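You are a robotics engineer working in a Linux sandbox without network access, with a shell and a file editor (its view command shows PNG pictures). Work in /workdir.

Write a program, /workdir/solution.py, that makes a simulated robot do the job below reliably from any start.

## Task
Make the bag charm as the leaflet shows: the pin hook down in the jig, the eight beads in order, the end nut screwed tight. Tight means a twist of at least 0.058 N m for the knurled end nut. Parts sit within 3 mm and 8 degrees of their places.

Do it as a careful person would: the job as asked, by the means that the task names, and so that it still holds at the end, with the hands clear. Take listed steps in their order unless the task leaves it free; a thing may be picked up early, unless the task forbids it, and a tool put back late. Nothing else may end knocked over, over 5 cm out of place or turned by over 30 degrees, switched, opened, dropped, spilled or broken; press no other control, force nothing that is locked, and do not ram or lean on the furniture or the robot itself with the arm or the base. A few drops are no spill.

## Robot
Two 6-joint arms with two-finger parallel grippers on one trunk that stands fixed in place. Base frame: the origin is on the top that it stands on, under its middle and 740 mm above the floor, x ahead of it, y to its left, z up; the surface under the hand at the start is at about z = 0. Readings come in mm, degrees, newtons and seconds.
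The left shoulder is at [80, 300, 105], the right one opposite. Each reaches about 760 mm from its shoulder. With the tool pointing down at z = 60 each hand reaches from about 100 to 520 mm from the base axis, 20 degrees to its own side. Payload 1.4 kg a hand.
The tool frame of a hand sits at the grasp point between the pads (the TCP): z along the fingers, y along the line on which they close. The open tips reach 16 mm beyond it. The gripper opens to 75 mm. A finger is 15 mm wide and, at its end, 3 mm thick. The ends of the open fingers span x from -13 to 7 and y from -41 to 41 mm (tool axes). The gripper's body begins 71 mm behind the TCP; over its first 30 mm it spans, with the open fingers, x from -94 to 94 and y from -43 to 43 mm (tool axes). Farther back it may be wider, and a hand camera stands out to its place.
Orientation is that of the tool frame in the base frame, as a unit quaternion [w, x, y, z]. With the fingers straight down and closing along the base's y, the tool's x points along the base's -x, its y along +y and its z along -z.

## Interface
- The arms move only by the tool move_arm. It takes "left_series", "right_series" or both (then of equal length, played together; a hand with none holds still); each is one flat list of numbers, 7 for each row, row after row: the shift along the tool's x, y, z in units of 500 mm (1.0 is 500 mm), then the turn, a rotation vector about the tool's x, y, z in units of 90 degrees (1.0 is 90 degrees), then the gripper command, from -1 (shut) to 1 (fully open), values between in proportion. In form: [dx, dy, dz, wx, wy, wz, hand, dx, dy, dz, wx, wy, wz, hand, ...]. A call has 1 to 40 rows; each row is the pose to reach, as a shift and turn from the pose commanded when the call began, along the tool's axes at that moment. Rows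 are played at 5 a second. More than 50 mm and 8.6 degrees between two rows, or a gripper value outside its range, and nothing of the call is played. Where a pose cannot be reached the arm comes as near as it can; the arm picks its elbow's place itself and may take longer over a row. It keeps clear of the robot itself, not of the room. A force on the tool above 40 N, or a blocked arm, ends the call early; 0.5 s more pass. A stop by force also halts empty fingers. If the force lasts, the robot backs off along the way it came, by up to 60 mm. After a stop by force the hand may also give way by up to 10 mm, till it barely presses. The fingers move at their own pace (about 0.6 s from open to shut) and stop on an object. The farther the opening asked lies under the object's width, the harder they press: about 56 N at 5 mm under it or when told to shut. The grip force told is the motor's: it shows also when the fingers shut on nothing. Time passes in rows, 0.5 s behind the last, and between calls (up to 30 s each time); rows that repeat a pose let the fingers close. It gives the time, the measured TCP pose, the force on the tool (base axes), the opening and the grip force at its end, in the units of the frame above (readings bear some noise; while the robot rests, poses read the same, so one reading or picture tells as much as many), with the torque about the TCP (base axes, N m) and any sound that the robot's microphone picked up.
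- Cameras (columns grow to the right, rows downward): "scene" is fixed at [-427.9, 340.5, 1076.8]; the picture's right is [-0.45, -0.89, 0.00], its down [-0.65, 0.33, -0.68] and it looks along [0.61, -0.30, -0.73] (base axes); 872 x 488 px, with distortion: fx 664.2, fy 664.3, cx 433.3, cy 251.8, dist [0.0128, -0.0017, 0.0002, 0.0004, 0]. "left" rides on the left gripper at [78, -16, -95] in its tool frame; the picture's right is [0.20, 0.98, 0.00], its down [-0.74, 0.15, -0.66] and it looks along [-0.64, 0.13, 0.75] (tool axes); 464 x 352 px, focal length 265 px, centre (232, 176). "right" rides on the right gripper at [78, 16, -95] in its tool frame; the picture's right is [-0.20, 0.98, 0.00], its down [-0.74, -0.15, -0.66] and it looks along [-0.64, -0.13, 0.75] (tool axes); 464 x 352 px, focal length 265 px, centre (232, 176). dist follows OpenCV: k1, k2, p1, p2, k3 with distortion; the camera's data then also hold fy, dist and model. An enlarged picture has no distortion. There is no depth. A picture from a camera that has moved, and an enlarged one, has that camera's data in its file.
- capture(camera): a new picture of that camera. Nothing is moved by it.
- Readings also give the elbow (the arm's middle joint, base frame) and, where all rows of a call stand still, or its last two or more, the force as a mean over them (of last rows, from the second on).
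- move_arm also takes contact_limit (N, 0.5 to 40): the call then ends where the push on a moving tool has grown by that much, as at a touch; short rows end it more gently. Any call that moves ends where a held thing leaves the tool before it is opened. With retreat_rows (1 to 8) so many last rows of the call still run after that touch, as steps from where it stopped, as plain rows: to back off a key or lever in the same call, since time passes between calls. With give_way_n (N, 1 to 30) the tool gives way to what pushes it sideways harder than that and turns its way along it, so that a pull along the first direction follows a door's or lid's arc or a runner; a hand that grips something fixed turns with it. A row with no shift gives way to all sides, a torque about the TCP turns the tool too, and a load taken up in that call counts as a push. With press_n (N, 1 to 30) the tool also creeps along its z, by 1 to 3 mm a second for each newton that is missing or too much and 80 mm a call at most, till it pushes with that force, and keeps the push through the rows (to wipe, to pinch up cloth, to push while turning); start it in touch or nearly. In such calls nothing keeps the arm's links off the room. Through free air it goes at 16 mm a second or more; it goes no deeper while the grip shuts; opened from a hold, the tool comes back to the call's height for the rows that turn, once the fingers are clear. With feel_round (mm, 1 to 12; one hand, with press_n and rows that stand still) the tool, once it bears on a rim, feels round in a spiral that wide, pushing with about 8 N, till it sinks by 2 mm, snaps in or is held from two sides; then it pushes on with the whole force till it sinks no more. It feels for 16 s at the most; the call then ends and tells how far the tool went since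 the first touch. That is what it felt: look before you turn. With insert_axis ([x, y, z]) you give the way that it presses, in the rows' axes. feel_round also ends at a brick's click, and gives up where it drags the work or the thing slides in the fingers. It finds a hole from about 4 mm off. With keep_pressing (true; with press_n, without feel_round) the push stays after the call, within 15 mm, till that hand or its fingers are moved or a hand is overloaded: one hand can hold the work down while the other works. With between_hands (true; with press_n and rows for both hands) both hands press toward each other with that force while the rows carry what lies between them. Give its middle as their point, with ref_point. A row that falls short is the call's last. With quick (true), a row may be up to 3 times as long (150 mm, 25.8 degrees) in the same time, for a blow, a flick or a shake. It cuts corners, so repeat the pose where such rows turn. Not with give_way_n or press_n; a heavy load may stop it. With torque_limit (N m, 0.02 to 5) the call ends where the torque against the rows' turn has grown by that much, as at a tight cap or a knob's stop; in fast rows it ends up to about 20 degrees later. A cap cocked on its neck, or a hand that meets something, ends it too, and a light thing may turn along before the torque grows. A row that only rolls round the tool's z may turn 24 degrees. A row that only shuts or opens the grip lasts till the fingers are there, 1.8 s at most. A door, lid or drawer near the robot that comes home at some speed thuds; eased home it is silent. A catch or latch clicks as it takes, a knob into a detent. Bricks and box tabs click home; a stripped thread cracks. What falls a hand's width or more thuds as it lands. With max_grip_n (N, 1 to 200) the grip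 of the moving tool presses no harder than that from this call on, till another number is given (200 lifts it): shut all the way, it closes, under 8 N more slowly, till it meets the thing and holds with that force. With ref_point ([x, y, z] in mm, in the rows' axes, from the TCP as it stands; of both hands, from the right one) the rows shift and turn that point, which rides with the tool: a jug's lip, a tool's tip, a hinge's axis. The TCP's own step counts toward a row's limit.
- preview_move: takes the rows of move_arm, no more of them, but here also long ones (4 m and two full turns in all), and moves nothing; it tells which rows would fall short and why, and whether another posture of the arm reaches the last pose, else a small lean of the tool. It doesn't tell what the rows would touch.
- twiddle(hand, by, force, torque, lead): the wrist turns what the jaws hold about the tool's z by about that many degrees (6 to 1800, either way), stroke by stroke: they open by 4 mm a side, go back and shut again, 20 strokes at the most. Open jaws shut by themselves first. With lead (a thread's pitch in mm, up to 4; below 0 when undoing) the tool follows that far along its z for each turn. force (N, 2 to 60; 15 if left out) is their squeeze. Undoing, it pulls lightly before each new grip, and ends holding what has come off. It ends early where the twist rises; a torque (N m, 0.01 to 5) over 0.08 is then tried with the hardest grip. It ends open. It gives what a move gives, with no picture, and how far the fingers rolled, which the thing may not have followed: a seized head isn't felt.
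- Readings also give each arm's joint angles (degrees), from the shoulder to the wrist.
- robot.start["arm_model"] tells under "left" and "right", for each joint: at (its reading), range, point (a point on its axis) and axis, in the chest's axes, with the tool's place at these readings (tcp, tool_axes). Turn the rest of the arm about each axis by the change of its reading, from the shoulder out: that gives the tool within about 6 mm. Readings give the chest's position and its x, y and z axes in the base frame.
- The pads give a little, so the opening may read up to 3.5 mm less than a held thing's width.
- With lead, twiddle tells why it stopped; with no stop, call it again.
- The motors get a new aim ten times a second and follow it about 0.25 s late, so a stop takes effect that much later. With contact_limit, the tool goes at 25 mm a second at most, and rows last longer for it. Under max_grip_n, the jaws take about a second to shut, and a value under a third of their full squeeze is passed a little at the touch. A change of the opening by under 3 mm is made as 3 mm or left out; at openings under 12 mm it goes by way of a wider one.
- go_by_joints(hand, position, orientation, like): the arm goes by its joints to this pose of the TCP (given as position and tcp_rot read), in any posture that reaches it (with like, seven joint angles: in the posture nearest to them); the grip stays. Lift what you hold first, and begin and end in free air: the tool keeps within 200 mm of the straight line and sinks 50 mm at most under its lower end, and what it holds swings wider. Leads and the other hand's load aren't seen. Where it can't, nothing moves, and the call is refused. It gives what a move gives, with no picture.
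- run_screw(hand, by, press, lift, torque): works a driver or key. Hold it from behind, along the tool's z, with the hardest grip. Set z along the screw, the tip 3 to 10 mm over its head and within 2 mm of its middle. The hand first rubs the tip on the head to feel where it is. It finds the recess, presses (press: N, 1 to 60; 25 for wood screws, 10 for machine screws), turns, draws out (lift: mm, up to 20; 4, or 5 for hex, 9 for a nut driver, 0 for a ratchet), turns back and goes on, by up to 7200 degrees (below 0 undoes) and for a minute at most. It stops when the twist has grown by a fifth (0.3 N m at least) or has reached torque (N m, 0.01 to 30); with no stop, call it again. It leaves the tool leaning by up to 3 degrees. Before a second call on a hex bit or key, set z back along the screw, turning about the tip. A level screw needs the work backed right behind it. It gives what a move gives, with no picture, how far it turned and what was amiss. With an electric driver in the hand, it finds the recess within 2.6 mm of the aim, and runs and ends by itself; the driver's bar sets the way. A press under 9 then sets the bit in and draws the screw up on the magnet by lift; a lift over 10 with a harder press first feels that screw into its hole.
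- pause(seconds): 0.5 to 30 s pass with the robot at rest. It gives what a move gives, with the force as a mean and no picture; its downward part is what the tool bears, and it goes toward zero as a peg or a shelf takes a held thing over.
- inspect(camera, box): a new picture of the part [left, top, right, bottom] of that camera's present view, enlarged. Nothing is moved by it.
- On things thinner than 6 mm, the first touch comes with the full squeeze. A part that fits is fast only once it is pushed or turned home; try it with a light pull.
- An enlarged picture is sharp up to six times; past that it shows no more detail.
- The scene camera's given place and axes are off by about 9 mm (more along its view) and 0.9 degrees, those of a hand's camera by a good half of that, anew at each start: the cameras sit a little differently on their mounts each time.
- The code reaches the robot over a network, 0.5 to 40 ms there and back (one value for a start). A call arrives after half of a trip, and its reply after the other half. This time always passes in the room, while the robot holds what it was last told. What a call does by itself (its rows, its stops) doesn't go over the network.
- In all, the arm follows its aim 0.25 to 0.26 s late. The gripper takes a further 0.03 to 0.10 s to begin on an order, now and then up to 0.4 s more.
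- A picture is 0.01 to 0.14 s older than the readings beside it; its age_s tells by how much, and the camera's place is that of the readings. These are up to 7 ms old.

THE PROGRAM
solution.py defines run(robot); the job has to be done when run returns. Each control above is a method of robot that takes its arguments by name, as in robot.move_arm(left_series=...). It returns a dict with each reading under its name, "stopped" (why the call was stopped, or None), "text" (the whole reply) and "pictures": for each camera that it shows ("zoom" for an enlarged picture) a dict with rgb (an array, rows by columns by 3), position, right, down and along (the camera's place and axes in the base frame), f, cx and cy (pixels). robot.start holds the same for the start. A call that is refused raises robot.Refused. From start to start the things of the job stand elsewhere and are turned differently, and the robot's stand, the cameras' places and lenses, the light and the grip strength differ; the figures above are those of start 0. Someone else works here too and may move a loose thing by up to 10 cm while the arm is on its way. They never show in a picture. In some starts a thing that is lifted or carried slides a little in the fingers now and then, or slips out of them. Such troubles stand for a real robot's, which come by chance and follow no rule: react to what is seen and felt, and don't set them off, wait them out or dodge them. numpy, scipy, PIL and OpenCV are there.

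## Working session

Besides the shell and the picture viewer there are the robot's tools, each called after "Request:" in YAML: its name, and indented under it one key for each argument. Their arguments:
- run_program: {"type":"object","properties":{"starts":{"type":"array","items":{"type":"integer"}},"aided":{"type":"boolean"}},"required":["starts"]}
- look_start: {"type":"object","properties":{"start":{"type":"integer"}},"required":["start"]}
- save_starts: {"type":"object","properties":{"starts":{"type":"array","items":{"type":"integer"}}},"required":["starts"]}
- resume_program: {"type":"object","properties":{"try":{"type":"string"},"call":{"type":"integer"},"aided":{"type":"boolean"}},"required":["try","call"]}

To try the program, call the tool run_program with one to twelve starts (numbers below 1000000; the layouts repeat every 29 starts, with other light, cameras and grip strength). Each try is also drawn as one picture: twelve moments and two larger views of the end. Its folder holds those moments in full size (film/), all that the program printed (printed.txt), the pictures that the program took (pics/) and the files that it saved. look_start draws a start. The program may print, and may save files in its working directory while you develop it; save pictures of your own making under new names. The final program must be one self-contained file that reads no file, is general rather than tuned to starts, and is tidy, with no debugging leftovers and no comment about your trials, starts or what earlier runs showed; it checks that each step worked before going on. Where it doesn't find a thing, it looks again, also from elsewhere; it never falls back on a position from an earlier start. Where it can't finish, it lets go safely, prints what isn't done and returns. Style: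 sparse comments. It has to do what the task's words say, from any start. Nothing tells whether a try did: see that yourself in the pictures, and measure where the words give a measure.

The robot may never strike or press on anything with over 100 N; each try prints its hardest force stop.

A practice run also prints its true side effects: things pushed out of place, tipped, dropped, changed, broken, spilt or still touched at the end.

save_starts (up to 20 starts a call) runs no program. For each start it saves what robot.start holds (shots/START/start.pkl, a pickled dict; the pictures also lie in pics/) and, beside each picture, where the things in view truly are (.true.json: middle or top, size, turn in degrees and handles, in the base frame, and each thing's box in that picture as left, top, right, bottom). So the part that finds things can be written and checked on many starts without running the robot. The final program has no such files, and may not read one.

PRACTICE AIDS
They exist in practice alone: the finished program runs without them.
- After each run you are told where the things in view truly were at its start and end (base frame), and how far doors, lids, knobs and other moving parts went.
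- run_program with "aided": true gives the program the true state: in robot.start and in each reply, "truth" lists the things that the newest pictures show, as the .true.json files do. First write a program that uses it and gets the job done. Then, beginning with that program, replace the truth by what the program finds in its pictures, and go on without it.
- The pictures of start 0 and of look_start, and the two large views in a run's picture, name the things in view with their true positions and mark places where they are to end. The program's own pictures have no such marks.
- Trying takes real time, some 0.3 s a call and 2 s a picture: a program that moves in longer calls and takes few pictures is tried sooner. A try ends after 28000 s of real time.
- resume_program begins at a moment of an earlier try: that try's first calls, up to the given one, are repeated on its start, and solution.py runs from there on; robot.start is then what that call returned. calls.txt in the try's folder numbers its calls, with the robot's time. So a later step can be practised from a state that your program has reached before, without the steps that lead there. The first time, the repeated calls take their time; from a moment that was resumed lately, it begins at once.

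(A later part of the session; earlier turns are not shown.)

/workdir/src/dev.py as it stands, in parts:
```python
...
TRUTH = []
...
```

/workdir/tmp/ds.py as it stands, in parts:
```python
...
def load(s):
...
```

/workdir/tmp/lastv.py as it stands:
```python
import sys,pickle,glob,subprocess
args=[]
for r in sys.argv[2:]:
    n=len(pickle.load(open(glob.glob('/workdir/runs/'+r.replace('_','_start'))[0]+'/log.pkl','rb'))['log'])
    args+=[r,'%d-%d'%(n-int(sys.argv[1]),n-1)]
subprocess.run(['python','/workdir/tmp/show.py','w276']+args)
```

```bash
cd /workdir; cat > tmp/sum.sh <<'E'
#!/bin/bash
for d in /workdir/runs/$1_start*; do echo "== ${d##*/}"; grep -h "MISHAP\|BUG\|TRUTH.*purple\|CUBE\|END rss\|TEXT" $d/out.txt | grep -v "torque grew" | cut -c1-${2:-170} | head -${3:-24}; done
E
chmod +x tmp/sum.sh; tmp/sum.sh 022
```

```text
== 022_start0
 347 c271 MISHAP stand_pin the pin part could not be set right
 459 c379 MISHAP stand_pin the pin part could not be set right
 563 c483 MISHAP stand_pin the pin part could not be set right
 676 c591 MISHAP stand_pin the pin part could not be set right
 795 c697 MISHAP stand_pin the pin part could not be set right
 909 c801 MISHAP stand_pin the pin part could not be set right
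1097 c943    TEXT move_arm the right forearm leant on something, up to 12 N
1373 c1195 CUBE yaw 3.361702310274973
1374 c1196 TRUTH charm [233 -49  93] y135 t0 | purple [233 -49 133] y-137 t0
1426 c1252 TRUTH charm [233 -49  93] y135 t0 | purple [233 -49 133] y-137 t0
1461 c1288 TRUTH charm [233 -49  93] y135 t0 | purple [233 -49 133] y-137 t0
1467 c1296 MISHAP start_nut the hole of the nut part was not seen
1481 c1304 TRUTH charm [233 -49  93] y135 t0 | purple [233 -49 133] y-137 t0
1759 c1520 TRUTH charm [234 -50  93] y133 t0 | purple [234 -50 133] y-138 t0 | knurled [234 -50 182] y172 t0
2721 c1729 MISHAP screw the nut does not run down the thread
2742 c1741   straighten() TROUBLE BUG Traceback (most recent call last):
2742 c1741  recover() TROUBLE BUG Traceback (most recent call last):
2742 c1741 MISHAP BUG Traceback (most recent call last):
2759 c1750 TRUTH charm [233 -50  93] y133 t0 | purple [234 -50 133] y-180 t0 | knurled [233 -50 179] y95 t0
2874 c1785 TRUTH purple [234 -50 133] y176 t0 | knurled [233 -50 178] y-134 t0
2889 c1792 END rss 450.976 cpu 374.451488388
== 022_start15
 338 c244 MISHAP stand_pin the pin does not show in the jig
 352 c256 MISHAP traced the pin does not show in the jig
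 364 c267 MISHAP traced the pin does not show in the jig
 375 c278 MISHAP traced the pin does not show in the jig
 386 c289 MISHAP traced the pin does not show in the jig
 397 c300 MISHAP traced the pin does not show in the jig
 408 c311 MISHAP traced the pin does not show in the jig
 420 c322 MISHAP traced the pin does not show in the jig
 422 c324 END rss 342.792 cpu 93.395671722
== 022_start19
 818 c666 CUBE yaw 6.6589821555717315
 819 c667 TRUTH charm [280 100  93] y-90 t0 | purple [280  99 133] y-86 t0
 867 c701 TRUTH charm [280 100  93] y-90 t0 | purple [280  99 133] y-86 t0
 877 c711    TEXT move_arm left hand out of reach, approached as far as the arm can: row 1 (row 1: the arm would meet the robot's body; short by 3.0 mm and 0.0 degrees)
 877 c711 MISHAP thread the arm fell short of a pose
 893 c720 TRUTH charm [280 100  93] y-90 t0 | purple [280  99 133] y-86 t0
 904 c730    TEXT move_arm left hand out of reach, approached as far as the arm can: row 1 (row 1: the arm would meet the robot's body; short by 3.0 mm and 0.0 degrees)
 904 c730 MISHAP thread the arm fell short of a pose
 919 c739 TRUTH charm [280 100  93] y-90 t0 | purple [280  99 133] y-86 t0
 931 c747    TEXT move_arm left hand out of reach, approached as far as the arm can: row 2 (row 2: the arm would meet the robot's body; short by 3.0 mm and 0.0 degrees)
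 931 c747 MISHAP thread the arm fell short of a pose
 945 c756 TRUTH charm [280 100  93] y-90 t0 | purple [280  99 133] y-86 t0
 957 c766    TEXT move_arm left hand out of reach, approached as far as the arm can: row 2 (row 2: the arm would meet the robot's body; short by 6.0 mm and 0.0 degrees)
 957 c766 MISHAP thread the arm fell short of a pose
 971 c775 TRUTH charm [280 100  93] y-90 t0 | purple [280  99 133] y-86 t0
1018 c821 TRUTH charm [280 100  93] y-90 t0 | purple [280  99 133] y-86 t0
1107 c880 TRUTH charm [280 100  93] y-92 t0 | purple [279 100 133] y-88 t0 | knurled [280 100 182] y113 t0
1547 c1017 TRUTH purple [280 102 133] y-88 t1 | knurled [280 103 178] y-170 t1
1556 c1026  straighten() TROUBLE BUG Traceback (most recent call last):
1569 c1037   straighten() TROUBLE BUG Traceback (most recent call last):
1569 c1037  recover() TROUBLE BUG Traceback (most recent call last):
1569 c1037 MISHAP BUG Traceback (most recent call last):
1583 c1048   straighten() TROUBLE BUG Traceback (most recent call last):
1583 c1048  recover() TROUBLE BUG Traceback (most recent call last):
== 022_start3
 276 c191 MISHAP stand_pin the pin does not show in the jig
 291 c204 MISHAP traced the pin does not show in the jig
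 304 c216 MISHAP traced the pin does not show in the jig
 316 c227 MISHAP traced the pin does not show in the jig
 329 c239 MISHAP traced the pin does not show in the jig
 342 c251 MISHAP traced the pin does not show in the jig
 352 c262 MISHAP traced the pin does not show in the jig
 364 c274 MISHAP traced the pin does not show in the jig
 366 c276 END rss 352.016 cpu 80.272623681
== 022_start5
 529 c452 CUBE yaw 1.426573086533999
 529 c453 TRUTH charm [280 100  93] y90 t0 | purple [281 100 133] y-89 t0
 574 c497 TRUTH charm [280 100  93] y90 t0 | purple [280 100 133] y-89 t0
 574 c497 MISHAP thread no place to look from
 636 c542 TRUTH charm [280  99  93] y90 t0 | purple [280  99 133] y-89 t0
 636 c542 MISHAP thread no place to look from
 739 c616 MISHAP traced the pin leans in the jig
 797 c659 TRUTH charm [280 100  93] y90 t0 | purple [280 100 133] y-89 t0
 797 c659 MISHAP thread no place to look from
 889 c726 MISHAP traced the pin leans in the jig
 986 c793 MISHAP traced the pin leans in the jig
1102 c865 MISHAP traced the pin leans in the jig
1105 c867 END rss 401.58 cpu 151.982338753
== 022_start9
 397 c303 MISHAP thread the orange part is not where it was
 564 c451 CUBE yaw -1.605792675463167
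 565 c452 TRUTH charm [180   0  93] y89 t0 | purple [181   0 133] y178 t0
 604 c489 TRUTH charm [180   0  93] y89 t0 | purple [181   0 133] y178 t0
 608 c492    TEXT move_arm left hand out of reach, approached as far as the arm can: row 15 (row 15: the arm would meet the other arm; short by 6.0 mm and 4.0 degrees)
 608 c492 MISHAP thread the arm fell short of a pose
 609 c493    TEXT move_arm left hand out of reach, approached as far as the arm can: row 2 (row 2: the arm would meet the other arm; short by 18.0 mm and 9.0 degrees)
 609 c493 MISHAP traced the arm fell short of a pose
 622 c501 TRUTH charm [180   0  93] y89 t0 | purple [181   0 133] y178 t0
 674 c543 TRUTH charm [180   0  93] y89 t0 | purple [181   0 133] y178 t0
 730 c579 TRUTH charm [180   0  93] y88 t0 | purple [181   1 133] y177 t0 | knurled [180   0 182] y-66 t0
1219 c716 TRUTH charm [180   0  93] y88 t0 | purple [180   1 133] y174 t0 | knurled [180   0 178] y-47 t0
1228 c723 END rss 325.004 cpu 117.019615579
```

```bash
cd /workdir
grep -n "stance(" runs/022_start{3,15,5}/out.txt | cut -c1-140 | awk 'NR<4 || NR>16' | head -24; python - <<'E'
import pickle
for s in (3,15,5):
    L=pickle.load(open(f'/workdir/runs/022_start{s}/log.pkl','rb'))['log']; print(s,len(L))
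E
python tmp/lastv.py 5 022_3 022_15 022_5
```

```text
runs/022_start3/out.txt:44: 276 c191   stance() -> None
runs/022_start3/out.txt:52: 291 c204    stance() -> None
runs/022_start3/out.txt:61: 304 c216    stance() -> None
runs/022_start5/out.txt:38: 227 c164   stance() -> ([280.17  98.16  34.31],arr)
runs/022_start5/out.txt:44: 241 c180   stance() -> ([280.25  98.07  34.29],arr)
runs/022_start5/out.txt:50: 258 c200   stance() -> ([280.42  97.89  34.07],arr)
runs/022_start5/out.txt:319: 585 c504    stance() -> ([280.3   98.36  34.25],arr)
runs/022_start5/out.txt:325: 610 c523    stance() -> ([280.27  98.14  34.2 ],arr)
runs/022_start5/out.txt:331: 635 c541    stance() -> ([280.06  97.86  34.28],arr)
runs/022_start5/out.txt:344: 646 c549    stance() -> ([280.    97.73  34.16],arr)
runs/022_start5/out.txt:350: 669 c567    stance() -> ([279.94  97.77  34.11],arr)
runs/022_start5/out.txt:356: 695 c585    stance() -> ([279.89  97.72  34.04],arr)
runs/022_start5/out.txt:362: 723 c604    stance() -> ([279.89  97.81  34.08],arr)
runs/022_start5/out.txt:375: 748 c623    stance() -> ([279.87  97.81  34.12],arr)
runs/022_start5/out.txt:381: 772 c640    stance() -> ([279.88  97.99  34.62],arr)
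runs/022_start5/out.txt:387: 796 c658    stance() -> ([279.86  97.99  34.29],arr)
runs/022_start5/out.txt:400: 807 c666    stance() -> ([279.81  97.8   34.13],arr)
runs/022_start5/out.txt:406: 830 c683    stance() -> ([279.92  97.81  34.1 ],arr)
runs/022_start5/out.txt:412: 849 c698    stance() -> ([279.98  98.29  34.72],arr)
runs/022_start5/out.txt:418: 872 c716    stance() -> ([279.89  98.17  34.68],arr)
runs/022_start5/out.txt:431: 899 c733    stance() -> ([279.83  97.89  34.13],arr)
runs/022_start5/out.txt:437: 922 c748    stance() -> ([280.05  98.34  34.63],arr)
runs/022_start5/out.txt:443: 944 c763    stance() -> ([279.83  98.14  34.34],arr)
runs/022_start5/out.txt:449: 968 c781    stance() -> ([279.73  98.17  34.37],arr)
3 169
15 213
5 293
```

View /workdir/tmp/o.png

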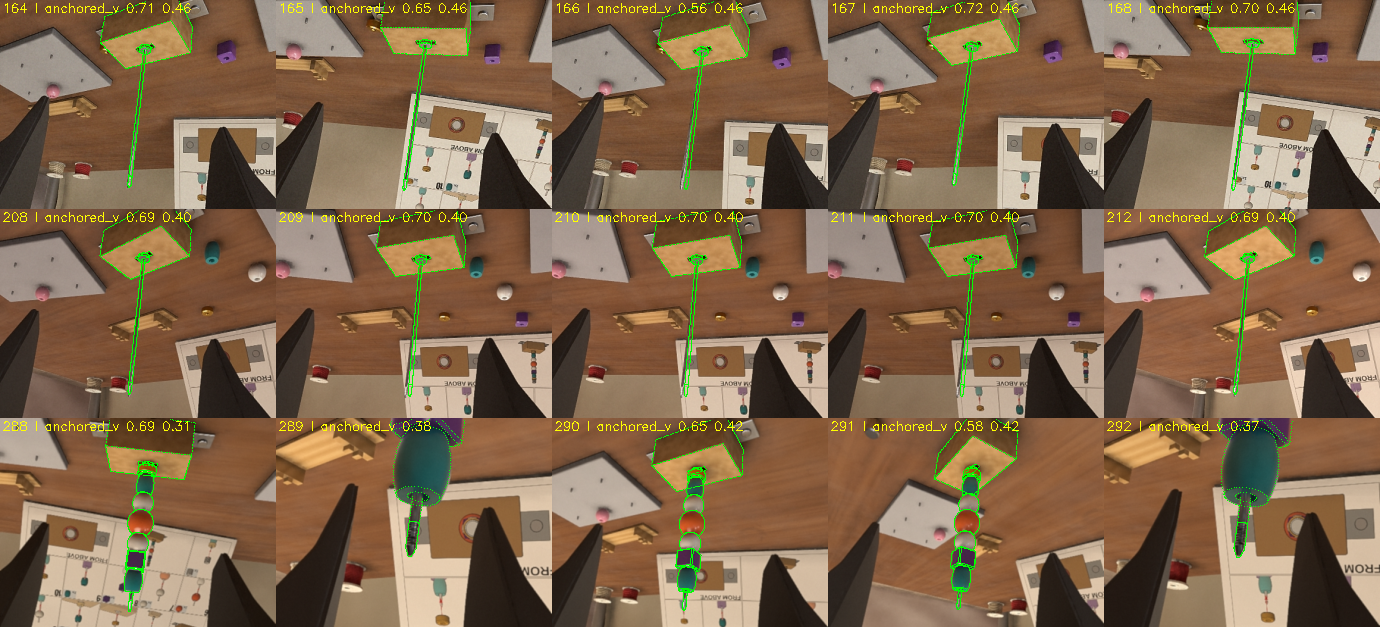

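```bash
cd /workdir; ls; wc -l src/*.py
```

```text
__pycache__
build.sh
pics
runs
shots
solution.py
src
start0
tile.py
tmp
   161 src/arm.py
   125 src/calib.py
   103 src/dev.py
    37 src/devlib.py
    48 src/exp1.py
    29 src/exp10.py
    39 src/exp11.py
    32 src/exp12.py
    23 src/exp2.py
    37 src/exp3.py
    24 src/exp4.py
    26 src/exp5.py
    24 src/exp6.py
    16 src/exp7.py
    25 src/exp8.py
    38 src/exp9.py
   272 src/find.py
    32 src/full.py
   560 src/job.py
   155 src/kin.py
    91 src/kin0.py
   186 src/plan.py
   264 src/scene.py
   300 src/shapes.py
   126 src/survey.py
   272 src/vision.py
    82 src/world.py
  3127 total
```

```bash
cd /workdir; cat src/job.py
```

```text
# ---------------------------------------------------------------- handling

GRIP, HARDEST_GRIP = 25, 200
SLOT = Raised(JIG, -JIG_TOP)


def refit(bench, part, views):
    """Corrects a resting part's pose by the close-ups taken on the way to it."""
    kind, view = part.kind, views[-1]
    fit = search(view, kind.shape, [part.pose], 8 / len(views), [4, 4, 4, 0.03, 0.03, 0.03])
    if fit is None or fit.score < 0.2:
        raise Trouble(f"the {kind.name} part is not where it was")
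    if len(views) == 1 and kind is not PIN:
        part.p, part.R = settle(bench, view, kind, fit.pose)
    else:
        fit = Fit(views, kind.shape, fit.pose, [2, 2, 0.4, 0.01, 0.01, 0.02], prior=part.pose)
        part.p, part.R = fit.p, fit.R if kind is PIN else part.R


def take(bench, grasp):
    arm, part = grasp.arm, grasp.part
    p, R = grasp.tool(*part.pose)
    bench.travel(arm, arm.reach(p - LIFT * R[:, 2], R)[0], grip=grasp.opening)
    views = []
    for back in (15, 0):
        views.append(bench.close_up(arm, *((part.at(15), 50) if part.kind is PIN else (part.p, 24))))
        refit(bench, part, views)
        p, R = grasp.tool(*part.pose)
        arm.go(p - back * R[:, 2], R)
    grasp.note(*part.pose)
    bench.remove(part)
    bench.grasp = grasp
    arm.set_grip(0, max_grip_n=GRIP)
    arm.shift(LIFT * UP)
    check_held(grasp)


def check_held(grasp):
    if not max(grasp.width - 4.5, 0.8) < grasp.arm.opening < grasp.width + 2.5:
        raise Trouble(f"the {grasp.part.kind.name} part is not in the fingers")


def release(bench, grasp, pose):
    arm, part = grasp.arm, grasp.part
    arm.set_grip(grasp.width + 10)
    arm.load, (part.p, part.R) = arm.load[:0], pose
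    bench.remove(part)
    bench.add(part)
    arm.shift(-RETREAT * arm.pose[1][:, 2])


def carry(bench, grasp, goal):
    """Takes the held part to the first place of its goal; gives the axes and the last place."""
    found = goal(grasp)
    if found is None:
        raise Trouble(f"the {grasp.part.kind.name} part sits badly in the fingers")
    _, R, first, last = found
    way = first - grasp.held()[0]
    if norm(way[:2]) < 20 and way[2] > 0:
        grasp.arm.shift(way[2] * UP)
    bench.travel(grasp.arm, grasp.arm.reach(*grasp.tool(first, R))[0], 15.0)
    check_held(grasp)
    return R, last


def put_down(bench, grasp, goal):
    R, place = carry(bench, grasp, goal)
    grasp.bring(place, R, tries=2)
    release(bench, grasp, (place, R))
    bench.grasp = None


def watches(bench, arm, target):
    eye, axes = arm.camera_pose(arm.joints)
    return (norm(target - eye) < 400 and angle_between(target - eye, axes[:, 2]) < 30 * DEG
            and bench.sight(eye, target, [bench.other(arm)], bench.charm(), 12.0) > 0.05)


def anchored_view(bench, camera, middle, radius, shape, pose):
    """A close-up, slid so that a thing at rest shows where it is known to be; None if that is not seen."""
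    view = bench.close_up(camera, middle, radius)
    spread = [8, 8, 3, 0.003, 0.003, 0.003] if shape is SLOT else [8, 8, 0.1, 0.003, 0.003, 0.02]
    fit = search(view, shape, [pose], 10, spread, axes_along(unit(pose[0] - view.eye)), grain=0.3)
    if fit is None or fit.score < 0.25:
        return None
    view.slide(pose[0] - fit.p)
    return view


def spot_held(view, grasp, shape, pose, swung=True):
    """Fits the held part near a pose; it may have slid and swung between the pads."""
    p, R = grasp.arm.pose
    pads = p + 12 * R[:, 2]
    for reach, swings in ((7, [0]), (12, np.arange(-32, 33, 8) if swung else [0])):
        turns = [turn(swing * DEG * R[:, 1]) for swing in swings]
        poses = [(pads + swing @ (pose[0] - pads), swing @ pose[1]) for swing in turns]
        fit = search(view, shape, poses, reach, [5, 5, 5] + [0.08 if swung else 0.03] * 3, grain=0.3, count=4)
        if fit and fit.score > 0.45:
            break
    return fit if fit and fit.score > 0.27 else None


def asideness(way, rays):
    return np.max([np.abs(np.sin(bearing(way) - bearing(ray))) for ray in rays] or [0], 0)


def measure(bench, grasp, middle, radius, anchor):
    """Sees the held part beside an anchor at rest from two sides, and notes its pose."""
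    arm, observer, kind = grasp.arm, bench.other(grasp.arm), grasp.part.kind
    shape, pose, closing = SHANK if kind is PIN else kind.shape, grasp.held(), arm.pose[1][:, 1]
    views, fits, rays, tried = [], [], [], []

    def merit(way):
        behind_finger = np.maximum(np.abs(way @ closing) - 0.7, 0) * (kind is not PIN)
        repeated = sum(np.maximum(way @ other - 0.85, 0) for other in tried)
        return 3 * np.minimum(asideness(way, rays), 0.85) - 2 * np.abs(way[:, 2] - 0.3) - 8 * (behind_finger + repeated)

    check_held(grasp)
    for attempt in range(6):
        camera = observer if attempt else arm
        if attempt > 1:
            bench.look(observer, middle, merit, (240, 300), bench.charm(), 12.0)
        elif attempt and not watches(bench, observer, middle):
            continue
        tried.append(unit(camera.camera_pose(camera.joints)[0] - middle))
        view = anchored_view(bench, camera, middle, radius, *anchor)
        fit = view and spot_held(view, grasp, shape, pose, kind is PIN or not views)
        if not fit or (kind is not PIN and fit.shown < 0.4 and attempt < 4):
            continue
        views.append(view)
        fits.append(fit)
        rays.append(unit(view.eye - fit.p))
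        pose = (fit if kind is PIN else max(fits, key=lambda fit: fit.evidence)).pose
        if asideness(rays[-1], rays) > 0.5:
            p = meeting_point([view.eye for view in views], rays)
            pose = Fit(views, shape, (p, pose[1]), [2, 2, 2, 0.03, 0.03, 0.03], reach=0.9).pose
            pose = (pose[0], rolled(views, pose).R) if kind is PIN else pose
            grasp.note(*pose)
            return pose
    raise Trouble(f"the held {kind.name} part was not seen from two sides")


def beside_pin(bench, grasp):
    """Whether a camera shows the pin running past the held bead and not into it."""
    kind, (p, R) = grasp.part.kind, grasp.held()
    below = rod(-kind.height / 2 - 22, -kind.height / 2 - 2, 0.5)
    for arm in bench.arms.values():
        if arm is grasp.arm or watches(bench, arm, p):
            view = bench.close_up(arm, p - 10 * UP, 36)
            bead = spot_held(view, grasp, kind.shape, (p, R))
            wire = bead and search(view, below, [(bead.p, bench.pin.R)], 16, [5, 5, 5, 0.03, 0.03, 0.03], grain=0.3)
            if wire and wire.score > 0.5 and abs((wire.p - bead.p) @ unit(np.cross(UP, view.eye - p))) > 6:
                return True
    return False


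def squared(kind, held, R):
    """The axes that a held part is to take: R, or for a round one the nearest with that axis."""
    if kind.square or kind is PIN:
        return R
    return turn(np.cross(held[:, 2], R[:, 2])) @ held


def align(bench, grasp, goal, place, R, *what):
    """Brings the held part to a pose beside an anchor, by sight; gives its axes."""
    kind, off = grasp.part.kind, np.inf
    for attempt in range(7):
        R = squared(kind, grasp.held()[1], R)
        if norm(rotvec(R @ grasp.held()[1].T)) > 12 * DEG:
            R = carry(bench, grasp, goal)[0]
        grasp.bring(place, R)
        p, axes = measure(bench, grasp, *what)
        off = norm(across(p - place, R[:, 2])) + 0.25 * norm(rotvec(axes @ squared(kind, axes, R).T)) / DEG
        if off < 1.0 + 0.2 * attempt and abs((p - place) @ R[:, 2]) < 2:
            return squared(kind, axes, R)
    raise Trouble(f"the {kind.name} part stays {off:.1f} mm off its line")


def lower(grasp, places, R, step=3.0):
    """Takes the held part down through the places; tells whether nothing was in its way."""
    for place in places:
        grasp.bring(place, R, step=step, tries=1)
        if (grasp.held()[0] - place)[2] > 3.5:
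            return False
    return True


def sweep(grasp, centre, yaw, rate=8.0, **options):
    """Turns the hand about the vertical through centre, by rate degrees a row."""
    start = bearing((grasp.arm.aimed_pose[1] @ grasp.R)[:, 0])
    angle = wrap(yaw - start)
    yaws = start + np.linspace(0, angle, int(abs(angle) / (rate * DEG)) + 2)
    return grasp.arm.play(grasp.arm.reach(*grasp.tool(centre, spin(2, yaws)))[0], **options)


# --------------------------------------------------------------- the charm

def charm_anchor(bench, height, depth, nut=None):
    """The charm's shape from depth under a height upward, and its pose about that height.

    A nut at the given place only hides what lies behind it.
    """
    pin, low = bench.pin, height - depth
    parts = [(part.kind, (part.p - pin.p)[2]) for part in bench.charm()[1:] if nut is None or part.kind is not NUT]
    levels = [(DISC, 0.0)] * (low < COLLAR) + [(kind.shape, z) for kind, z in parts if z + kind.height / 2 > low]
    cover = [] if nut is None else [(NUT.shape, (nut - pin.p)[2])]
    shapes = [Stack(levels + cover, len(levels))] if levels else []
    if nut is None and bench.charm()[-1].kind is not NUT:
        low = max(low, bench.stack_top())
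        shapes += [Raised(POINT, PIN_TIP)] + [rod(low, PIN_TIP - 10, 0.5)] * (low < PIN_TIP - 12)
    return Raised(Group(*shapes), -height), (pin.at(height), pin.R)


def confirm(bench, part, least=0.25):
    """Whether a part shows in its place on the charm."""
    kind, tried = part.kind, []
    middle, shape = (part.p + 15 * UP, SHANK) if kind is PIN else (part.p, kind.shape)
    below = [other for other in bench.charm()[1:] if other is not part]
    anchor = (below[-1].kind.shape, below[-1].pose) if below else (SLOT, (bench.jig[0] + JIG_TOP * UP, bench.jig[1]))
    for attempt, arm in enumerate([*bench.arms.values()] + [nearest_arm(bench, middle)] * 2):
        if attempt > 1:
            bench.look(arm, middle, lambda way: slanting(tried)(way) - 2 * way[:, 2], (240, 300), bench.charm(), 15.0)
        elif not watches(bench, arm, middle):
            continue
        tried.append(unit(arm.camera_pose(arm.joints)[0] - middle))
        view = anchored_view(bench, arm, middle, 36, *anchor)
        poses = upright_poses(kind, part.p) if kind.square else [part.pose]
        fit = view and search(view, shape, poses, 3, [1, 1, 0.1, 0.02, 0.02, 0.04], axes_along(tried[-1]), grain=0.3)
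        if fit and fit.score > least and norm(fit.p - part.p) < (3.5 if kind is NUT else 2):
            return fit
    return None


def stance(bench):
    """The pose of the standing pin, seen from two sides; None if it does not show."""
    pin, views, tried = bench.pin, [], []
    middle, shape = pin.at(62), charm_anchor(bench, 0.0, 0.0)[0]
    arm = nearest_arm(bench, middle)
    bench.park(bench.other(arm))
    leans = [turn(bench.jig[1] @ [x * DEG, y * DEG, 0]) for x in (-3, -1, 1, 3) for y in np.arange(-24, 25, 2)]
    poses = [(pin.p + 19 * (lean[:, 2] - UP), lean @ pin.R) for lean in leans]

    def merit(way):
        return 2 * asideness(way, [view.eye - middle for view in views]) + slanting(tried)(way) - way[:, 2]

    for _ in range(5):
        bench.look(arm, middle, merit, (300, 370), bench.charm(), 15.0)
        tried.append(unit(arm.camera_pose(arm.joints)[0] - middle))
        view = anchored_view(bench, arm, middle, 100, SLOT, (pin.p, bench.jig[1]))
        fit = view and search(view, shape, poses, 2, [1, 1, 0.4, 0.1, 0.1, 0.02], grain=0.7, others=views)
        if fit and fit.score > 0.25:
            views.append(view)
            if asideness(tried[-1], [view.eye - middle for view in views]) > 0.5:
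                return fit.pose
    return None


def straighten(bench):
    """Stands the pin upright if it leans."""
    pin, top = bench.pin, bench.charm()[-1]
    part = top if top.kind is NUT else pin
    height = (top.p - pin.p)[2] if top.kind is NUT else max(PIN_TIP - 12, bench.stack_top() + 8.5)
    for attempt in range(4):
        pose = stance(bench)
        if pose is None:
            raise Trouble("the pin does not show in the jig")
        p, R = pose
        crown = p + height * R[:, 2]
        if norm((crown - pin.at(height))[:2]) < 1.6 + 0.3 * attempt:
            return
        grasp, yaws = crown_grasp(bench, part, pin.at(height))
        arm, upright = grasp.arm, spin(2, yaws[len(yaws) // 2])
        leaning = axes_along(R[:, 2]) @ upright
        bench.travel(arm, arm.reach(*grasp.tool(crown + 30 * UP, leaning))[0], 12.0, grip=36)
        grasp.bring(crown, leaning, step=6.0)
        view = anchored_view(bench, arm, crown, 30, charm_anchor(bench, height, 35)[0], (crown, R))
        error = arm.camera_pose(arm.joints)[0] - view.eye if view else 0
        grasp.bring(crown + error, leaning)
        arm.set_grip(0, max_grip_n=GRIP)
        grasp.bring(pin.at(height) + error, upright, step=3.0, tries=2)
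        arm.set_grip(36)
        arm.shift(RETREAT * UP)
    raise Trouble("the pin leans in the jig")


def nut_gap(bench, arm, expected):
    """The gap under the nut on the pin, as the arm's camera shows it; None if it does not."""
    top = bench.stack_top()
    place = bench.pin.at(top + expected + NUT.height / 2)
    view = anchored_view(bench, arm, place - 4 * UP, 26, *charm_anchor(bench, top, 20, place))
    fit = view and search(view, NUT.shape, [(place, bench.pin.R)], 7, [3, 3, 0.3, 0.03, 0.03, 0.03],
                          axes_along(unit(place - view.eye)), grain=0.3)
    if not fit or fit.score < 0.3:
        return None
    seen = meeting_point([view.eye, place], [unit(fit.p - view.eye), UP])
    return expected + (seen - place)[2] if norm((seen - place)[:2]) < 1.2 else None


# ----------------------------------------------------------------- the job

NUT_RESTS = 4.2     # the gap under the nut before its thread takes
TWIST = 0.11        # N m, about twice the least that counts as tight


def locate(bench, kind):
    """A loose part of this kind, just seen from near."""
    near = None
    for _ in range(4):
        loose = [part for part in bench.parts if part.kind is kind and not part.placed]
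        part = max(loose, key=lambda part: abs(part.R[2, 2])) if loose and near is None else find_part(bench, kind, near)
        if examine(bench, part):
            return part
        near = part.p
        bench.remove(part)
    raise Trouble(f"a {kind.name} part was not found")


def fetch(bench, kind, goal):
    """Picks a part up so that it can reach its goal; an awkward one is first put down anew."""
    for _ in range(5):
        if kind is PIN:
            find_pin(bench)
        part = bench.pin if kind is PIN else locate(bench, kind)
        grasp = plan(bench, part, goal)
        if grasp:
            take(bench, grasp)
            return grasp
        staging = onto_table(bench, part)
        grasp = plan(bench, part, staging, by_ends=True)
        if grasp is None:
            raise Trouble(f"the {kind.name} part cannot be reached")
        take(bench, grasp)
        put_down(bench, grasp, staging)
    raise Trouble(f"the {kind.name} part could not be set right")


def seat_of(bench, kind):
    """The pose of the next part on the charm."""
    if kind is PIN:
        return bench.jig[0] + JIG_TOP * UP, bench.jig[1]
    return bench.pin.at(bench.stack_top() + kind.height / 2 + (kind is NUT) * NUT_RESTS / 2), bench.pin.R


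def leave(bench, grasp, pose):
    """Lets go of a part on the charm and checks that it is there."""
    release(bench, grasp, pose)
    if not confirm(bench, grasp.part):
        raise Trouble(f"the {grasp.part.kind.name} part is not in its place")
    bench.grasp = None


def stand_pin(bench):
    goal = into_jig(bench)
    grasp = fetch(bench, PIN, goal)
    R, seat = carry(bench, grasp, goal)
    for _ in range(4):
        R = align(bench, grasp, goal, seat + (5 - HOOK_END) * UP, R, seat + 18 * UP, 36, (SLOT, seat_of(bench, PIN)))
        if lower(grasp, seat + np.array([[22], [15], [8], [-0.5]]) * UP, R):
            grasp.part.placed = True
            leave(bench, grasp, (seat, R))
            return straighten(bench)
    raise Trouble("the hook does not go into the slot")


def over_tip(bench, grasp, goal, R):
    """Lines the held part up just over the pin's tip; gives its axes."""
    pin, half = bench.pin, grasp.part.kind.height / 2
    for gap in (12, 5):
        R = align(bench, grasp, goal, pin.at(PIN_TIP + gap + half), R, pin.at(PIN_TIP + 4), 30, charm_anchor(bench, PIN_TIP, 40))
    return R


def lift_off(bench, grasp):
    grasp.arm.shift((bench.pin.at(PIN_TIP + 15 + grasp.part.kind.height / 2) - grasp.held()[0])[2] * UP)


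def thread(bench, kind):
    pin, (seat, _) = bench.pin, seat_of(bench, kind)
    goal = onto_pin(bench, kind, (seat - pin.p)[2] + 1)
    grasp = fetch(bench, kind, goal)
    R, last = carry(bench, grasp, goal)
    through = pin.at(PIN_TIP - min(8 + kind.height / 2, PIN_TIP - (seat - pin.p)[2] - 1))
    for _ in range(4):
        R = over_tip(bench, grasp, goal, R)
        if lower(grasp, [pin.at(PIN_TIP + kind.height / 2 - 6), through], R) and not beside_pin(bench, grasp):
            break
        lift_off(bench, grasp)
    else:
        raise Trouble(f"the {kind.name} bead does not go on the pin")
    grasp.part.placed = True
    bench.make_room(grasp.arm, grasp.arm.reach(*grasp.tool(np.linspace(through, last, 4), R))[0], 8)
    grasp.bring(last, R, step=6.0, tries=1)
    leave(bench, grasp, (seat, R))


def start_nut(bench):
    """Sets the nut on the pin and gives it a first turn under a light push."""
    rest = bench.pin.at(bench.stack_top() + NUT_RESTS + NUT.height / 2)
    goal = onto_thread(bench, rest - 2 * UP)
    grasp = fetch(bench, NUT, goal)
    arm, R = grasp.arm, carry(bench, grasp, goal)[0]
    for _ in range(4):
        R = over_tip(bench, grasp, goal, R)
        lower(grasp, [rest + 3 * UP, rest], R, 2.0)
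        gap = nut_gap(bench, arm, NUT_RESTS)
        if gap is not None and gap < NUT_RESTS + 2:
            break
        lift_off(bench, grasp)
    else:
        raise Trouble("the nut does not go on the pin")
    grasp.part.placed = True
    p, axes = arm.aimed_pose
    centre, yaws = p + axes @ grasp.p - (gap - NUT_RESTS + 2) * UP, clear_turns(bench, grasp, rest - 2 * UP)
    if len(yaws):
        bench.make_room(arm, arm.reach(*grasp.tool(centre, spin(2, yaws)))[0], 10)
        sweep(grasp, centre, yaws[-1])
    leave(bench, grasp, seat_of(bench, NUT))


def sound_out(bench, grasp, yaws):
    """Swings the open hand over the nut; gives the aim at which the nut's middle would be when seated."""
    arm, top, eyes, rays, sags = grasp.arm, bench.stack_top(), [], [], []
    above = grasp.part.p + 22 * UP
    anchor = charm_anchor(bench, top, 20, grasp.part.p)
    bench.park(bench.other(arm), arm.reach(*grasp.tool(above, spin(2, yaws)))[0])
    bench.travel(arm, arm.reach(*grasp.tool(above, spin(2, yaws[-1])))[0], 12.0, grip=grasp.opening)
    for yaw in np.linspace(yaws[-1], yaws[0], 4):
        sweep(grasp, above, yaw)
        sags.append(arm.aimed_pose[0] - arm.pose[0])
        view = anchored_view(bench, arm, bench.pin.at(top), 28, *anchor)
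        if view:
            eyes.append(arm.camera_pose(arm.joints)[0])
            rays.append(unit(bench.pin.at(top) - view.eye))
    if len(rays) < 3:
        raise Trouble("the top of the charm was not seen")
    return meeting_point(eyes, rays) + NUT.height / 2 * UP + np.mean(sags, 0)


def screw(bench):
    """Runs the nut down stroke by stroke until its twist has stopped two strokes in a row."""
    nut = bench.charm()[-1]
    grasp, yaws = crown_grasp(bench, nut, nut.p)
    arm, seated = grasp.arm, sound_out(bench, grasp, yaws)
    gap, gaps, unseen, stops = NUT_RESTS / 2, [], 0, 0
    for stroke in range(90):
        seen = nut_gap(bench, arm, gap)
        gap, unseen = (gap, unseen + 1) if seen is None else (max(seen, 0.0), 0)
        gaps.append(gap)
        if unseen > 2 or (stroke > 14 and gap > gaps[-15] - 0.3):
            raise Trouble("the nut does not run down the thread")
        centre, feel = seated + gap * UP, gap < 1.9 or unseen
        arm.line(*grasp.tool(centre, spin(2, yaws[0])), step=6.0)
        arm.set_grip(0, max_grip_n=HARDEST_GRIP if feel else GRIP)
        push = min(2 + 0.2 * stroke, 4) * (gap > NUT_RESTS - 1) * UP
        if stops:
            stopped = sweep(grasp, centre, yaws[8], 3.0, torque_limit=TWIST)
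        else:
            stopped = sweep(grasp, centre - push, yaws[-1], **({"torque_limit": TWIST} if feel else {}))
        arm.set_grip(grasp.opening)
        stops = stops + 1 if "torque" in (stopped or "") and gap < 1.5 else 0
        if stops == 2:
            bench.tight, nut.p = True, bench.pin.at(bench.stack_top() + NUT.height / 2)
            return arm.shift(RETREAT * UP)
        sweep(grasp, centre, yaws[0])
    raise Trouble("the nut does not get tight")


def let_go(bench):
    """Empties the hands and backs them off; a part that is not on the charm is put on the table."""
    grasp = bench.grasp
    if grasp and len(grasp.arm.load):
        arm, part = grasp.arm, grasp.part
        if part.placed or arm.opening < 0.8:
            return release(bench, grasp, grasp.held())
        grasp.width = arm.opening
        arm.shift(RETREAT * UP)
        return put_down(bench, grasp, onto_table(bench, part))
    for arm in bench.arms.values():
        if arm.grip < 20:
            arm.set_grip(30)
        if bench.clearance(arm, arm.joints) < 12:
            arm.shift(-25 * arm.pose[1][:, 2])


def recover(bench):
    """After a mishap: frees the hands, stands the pin upright and finds the part that was handled last."""
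    let_go(bench)
    part = bench.grasp and bench.grasp.part
    there = None
    if part:
        bench.remove(part)
        if norm((part.p - bench.jig[0])[:2]) < 70:
            there = Pin(seat_of(bench, PIN)) if part.kind is PIN else Part(part.kind, seat_of(bench, part.kind))
            there.placed = True
            bench.add(there)
    try:
        for arm in bench.arms.values():
            bench.park(arm)
        if bench.charm() and (there is not bench.pin or stance(bench)):
            straighten(bench)
        if there and confirm(bench, there, 0.36):
            part = there = None
    finally:
        bench.remove(there)
    if part and part.kind is PIN:
        find_pin(bench, part.at(60) * [1, 1, 0])
    elif part:
        find_part(bench, part.kind, part.p * [1, 1, 0] + 10 * UP)
    bench.grasp = None


def take_stock(bench):
    survey(bench)
    for kind in [KINDS[name] for name in ORDER] + [NUT]:
        if sum(part.kind is kind for part in bench.parts) < kind.count:
            hunt(bench, kind, bench.views, None, 3)


def steps_left(bench):
    """What is still to do, as names and actions."""
    steps = [("the pin", stand_pin)]
    steps += [(f"the {name} bead", lambda bench, name=name: thread(bench, KINDS[name])) for name in ORDER]
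    steps += [("setting the nut on", start_nut)]
    first = [("finding the things", take_stock)] * (bench.clutter is None)
    return first + steps[len(bench.charm()):] + [("screwing the nut tight", screw)] * (not bench.tight)


def work(bench):
    """Does the steps in order and tries again after mishaps; gives the last mishap if it gives up."""
    mishaps, upset = [], False
    while True:
        steps = steps_left(bench)
        try:
            if upset:
                recover(bench)
                upset = False
            elif steps:
                steps[0][1](bench)
            else:
                return straighten(bench)
        except Exception as mishap:
            upset = True
            mishaps.append(len(steps))
            if mishaps.count(len(steps)) > 6 or len(mishaps) > 24:
                return mishap


def finish(bench):
    mishap = work(bench)
    for action in [let_go] * 2 * bool(mishap) + [lambda bench, arm=arm: bench.park(arm) for arm in bench.arms.values()]:
        try:
            action(bench)
        except Trouble as trouble:
            print("A hand could not be drawn back:", trouble)
    if mishap:
        print(f"Not done: {', '.join(name for name, _ in steps_left(bench)) or 'standing the pin upright'} ({mishap}).")
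    else:
        print("The charm is made.")
```

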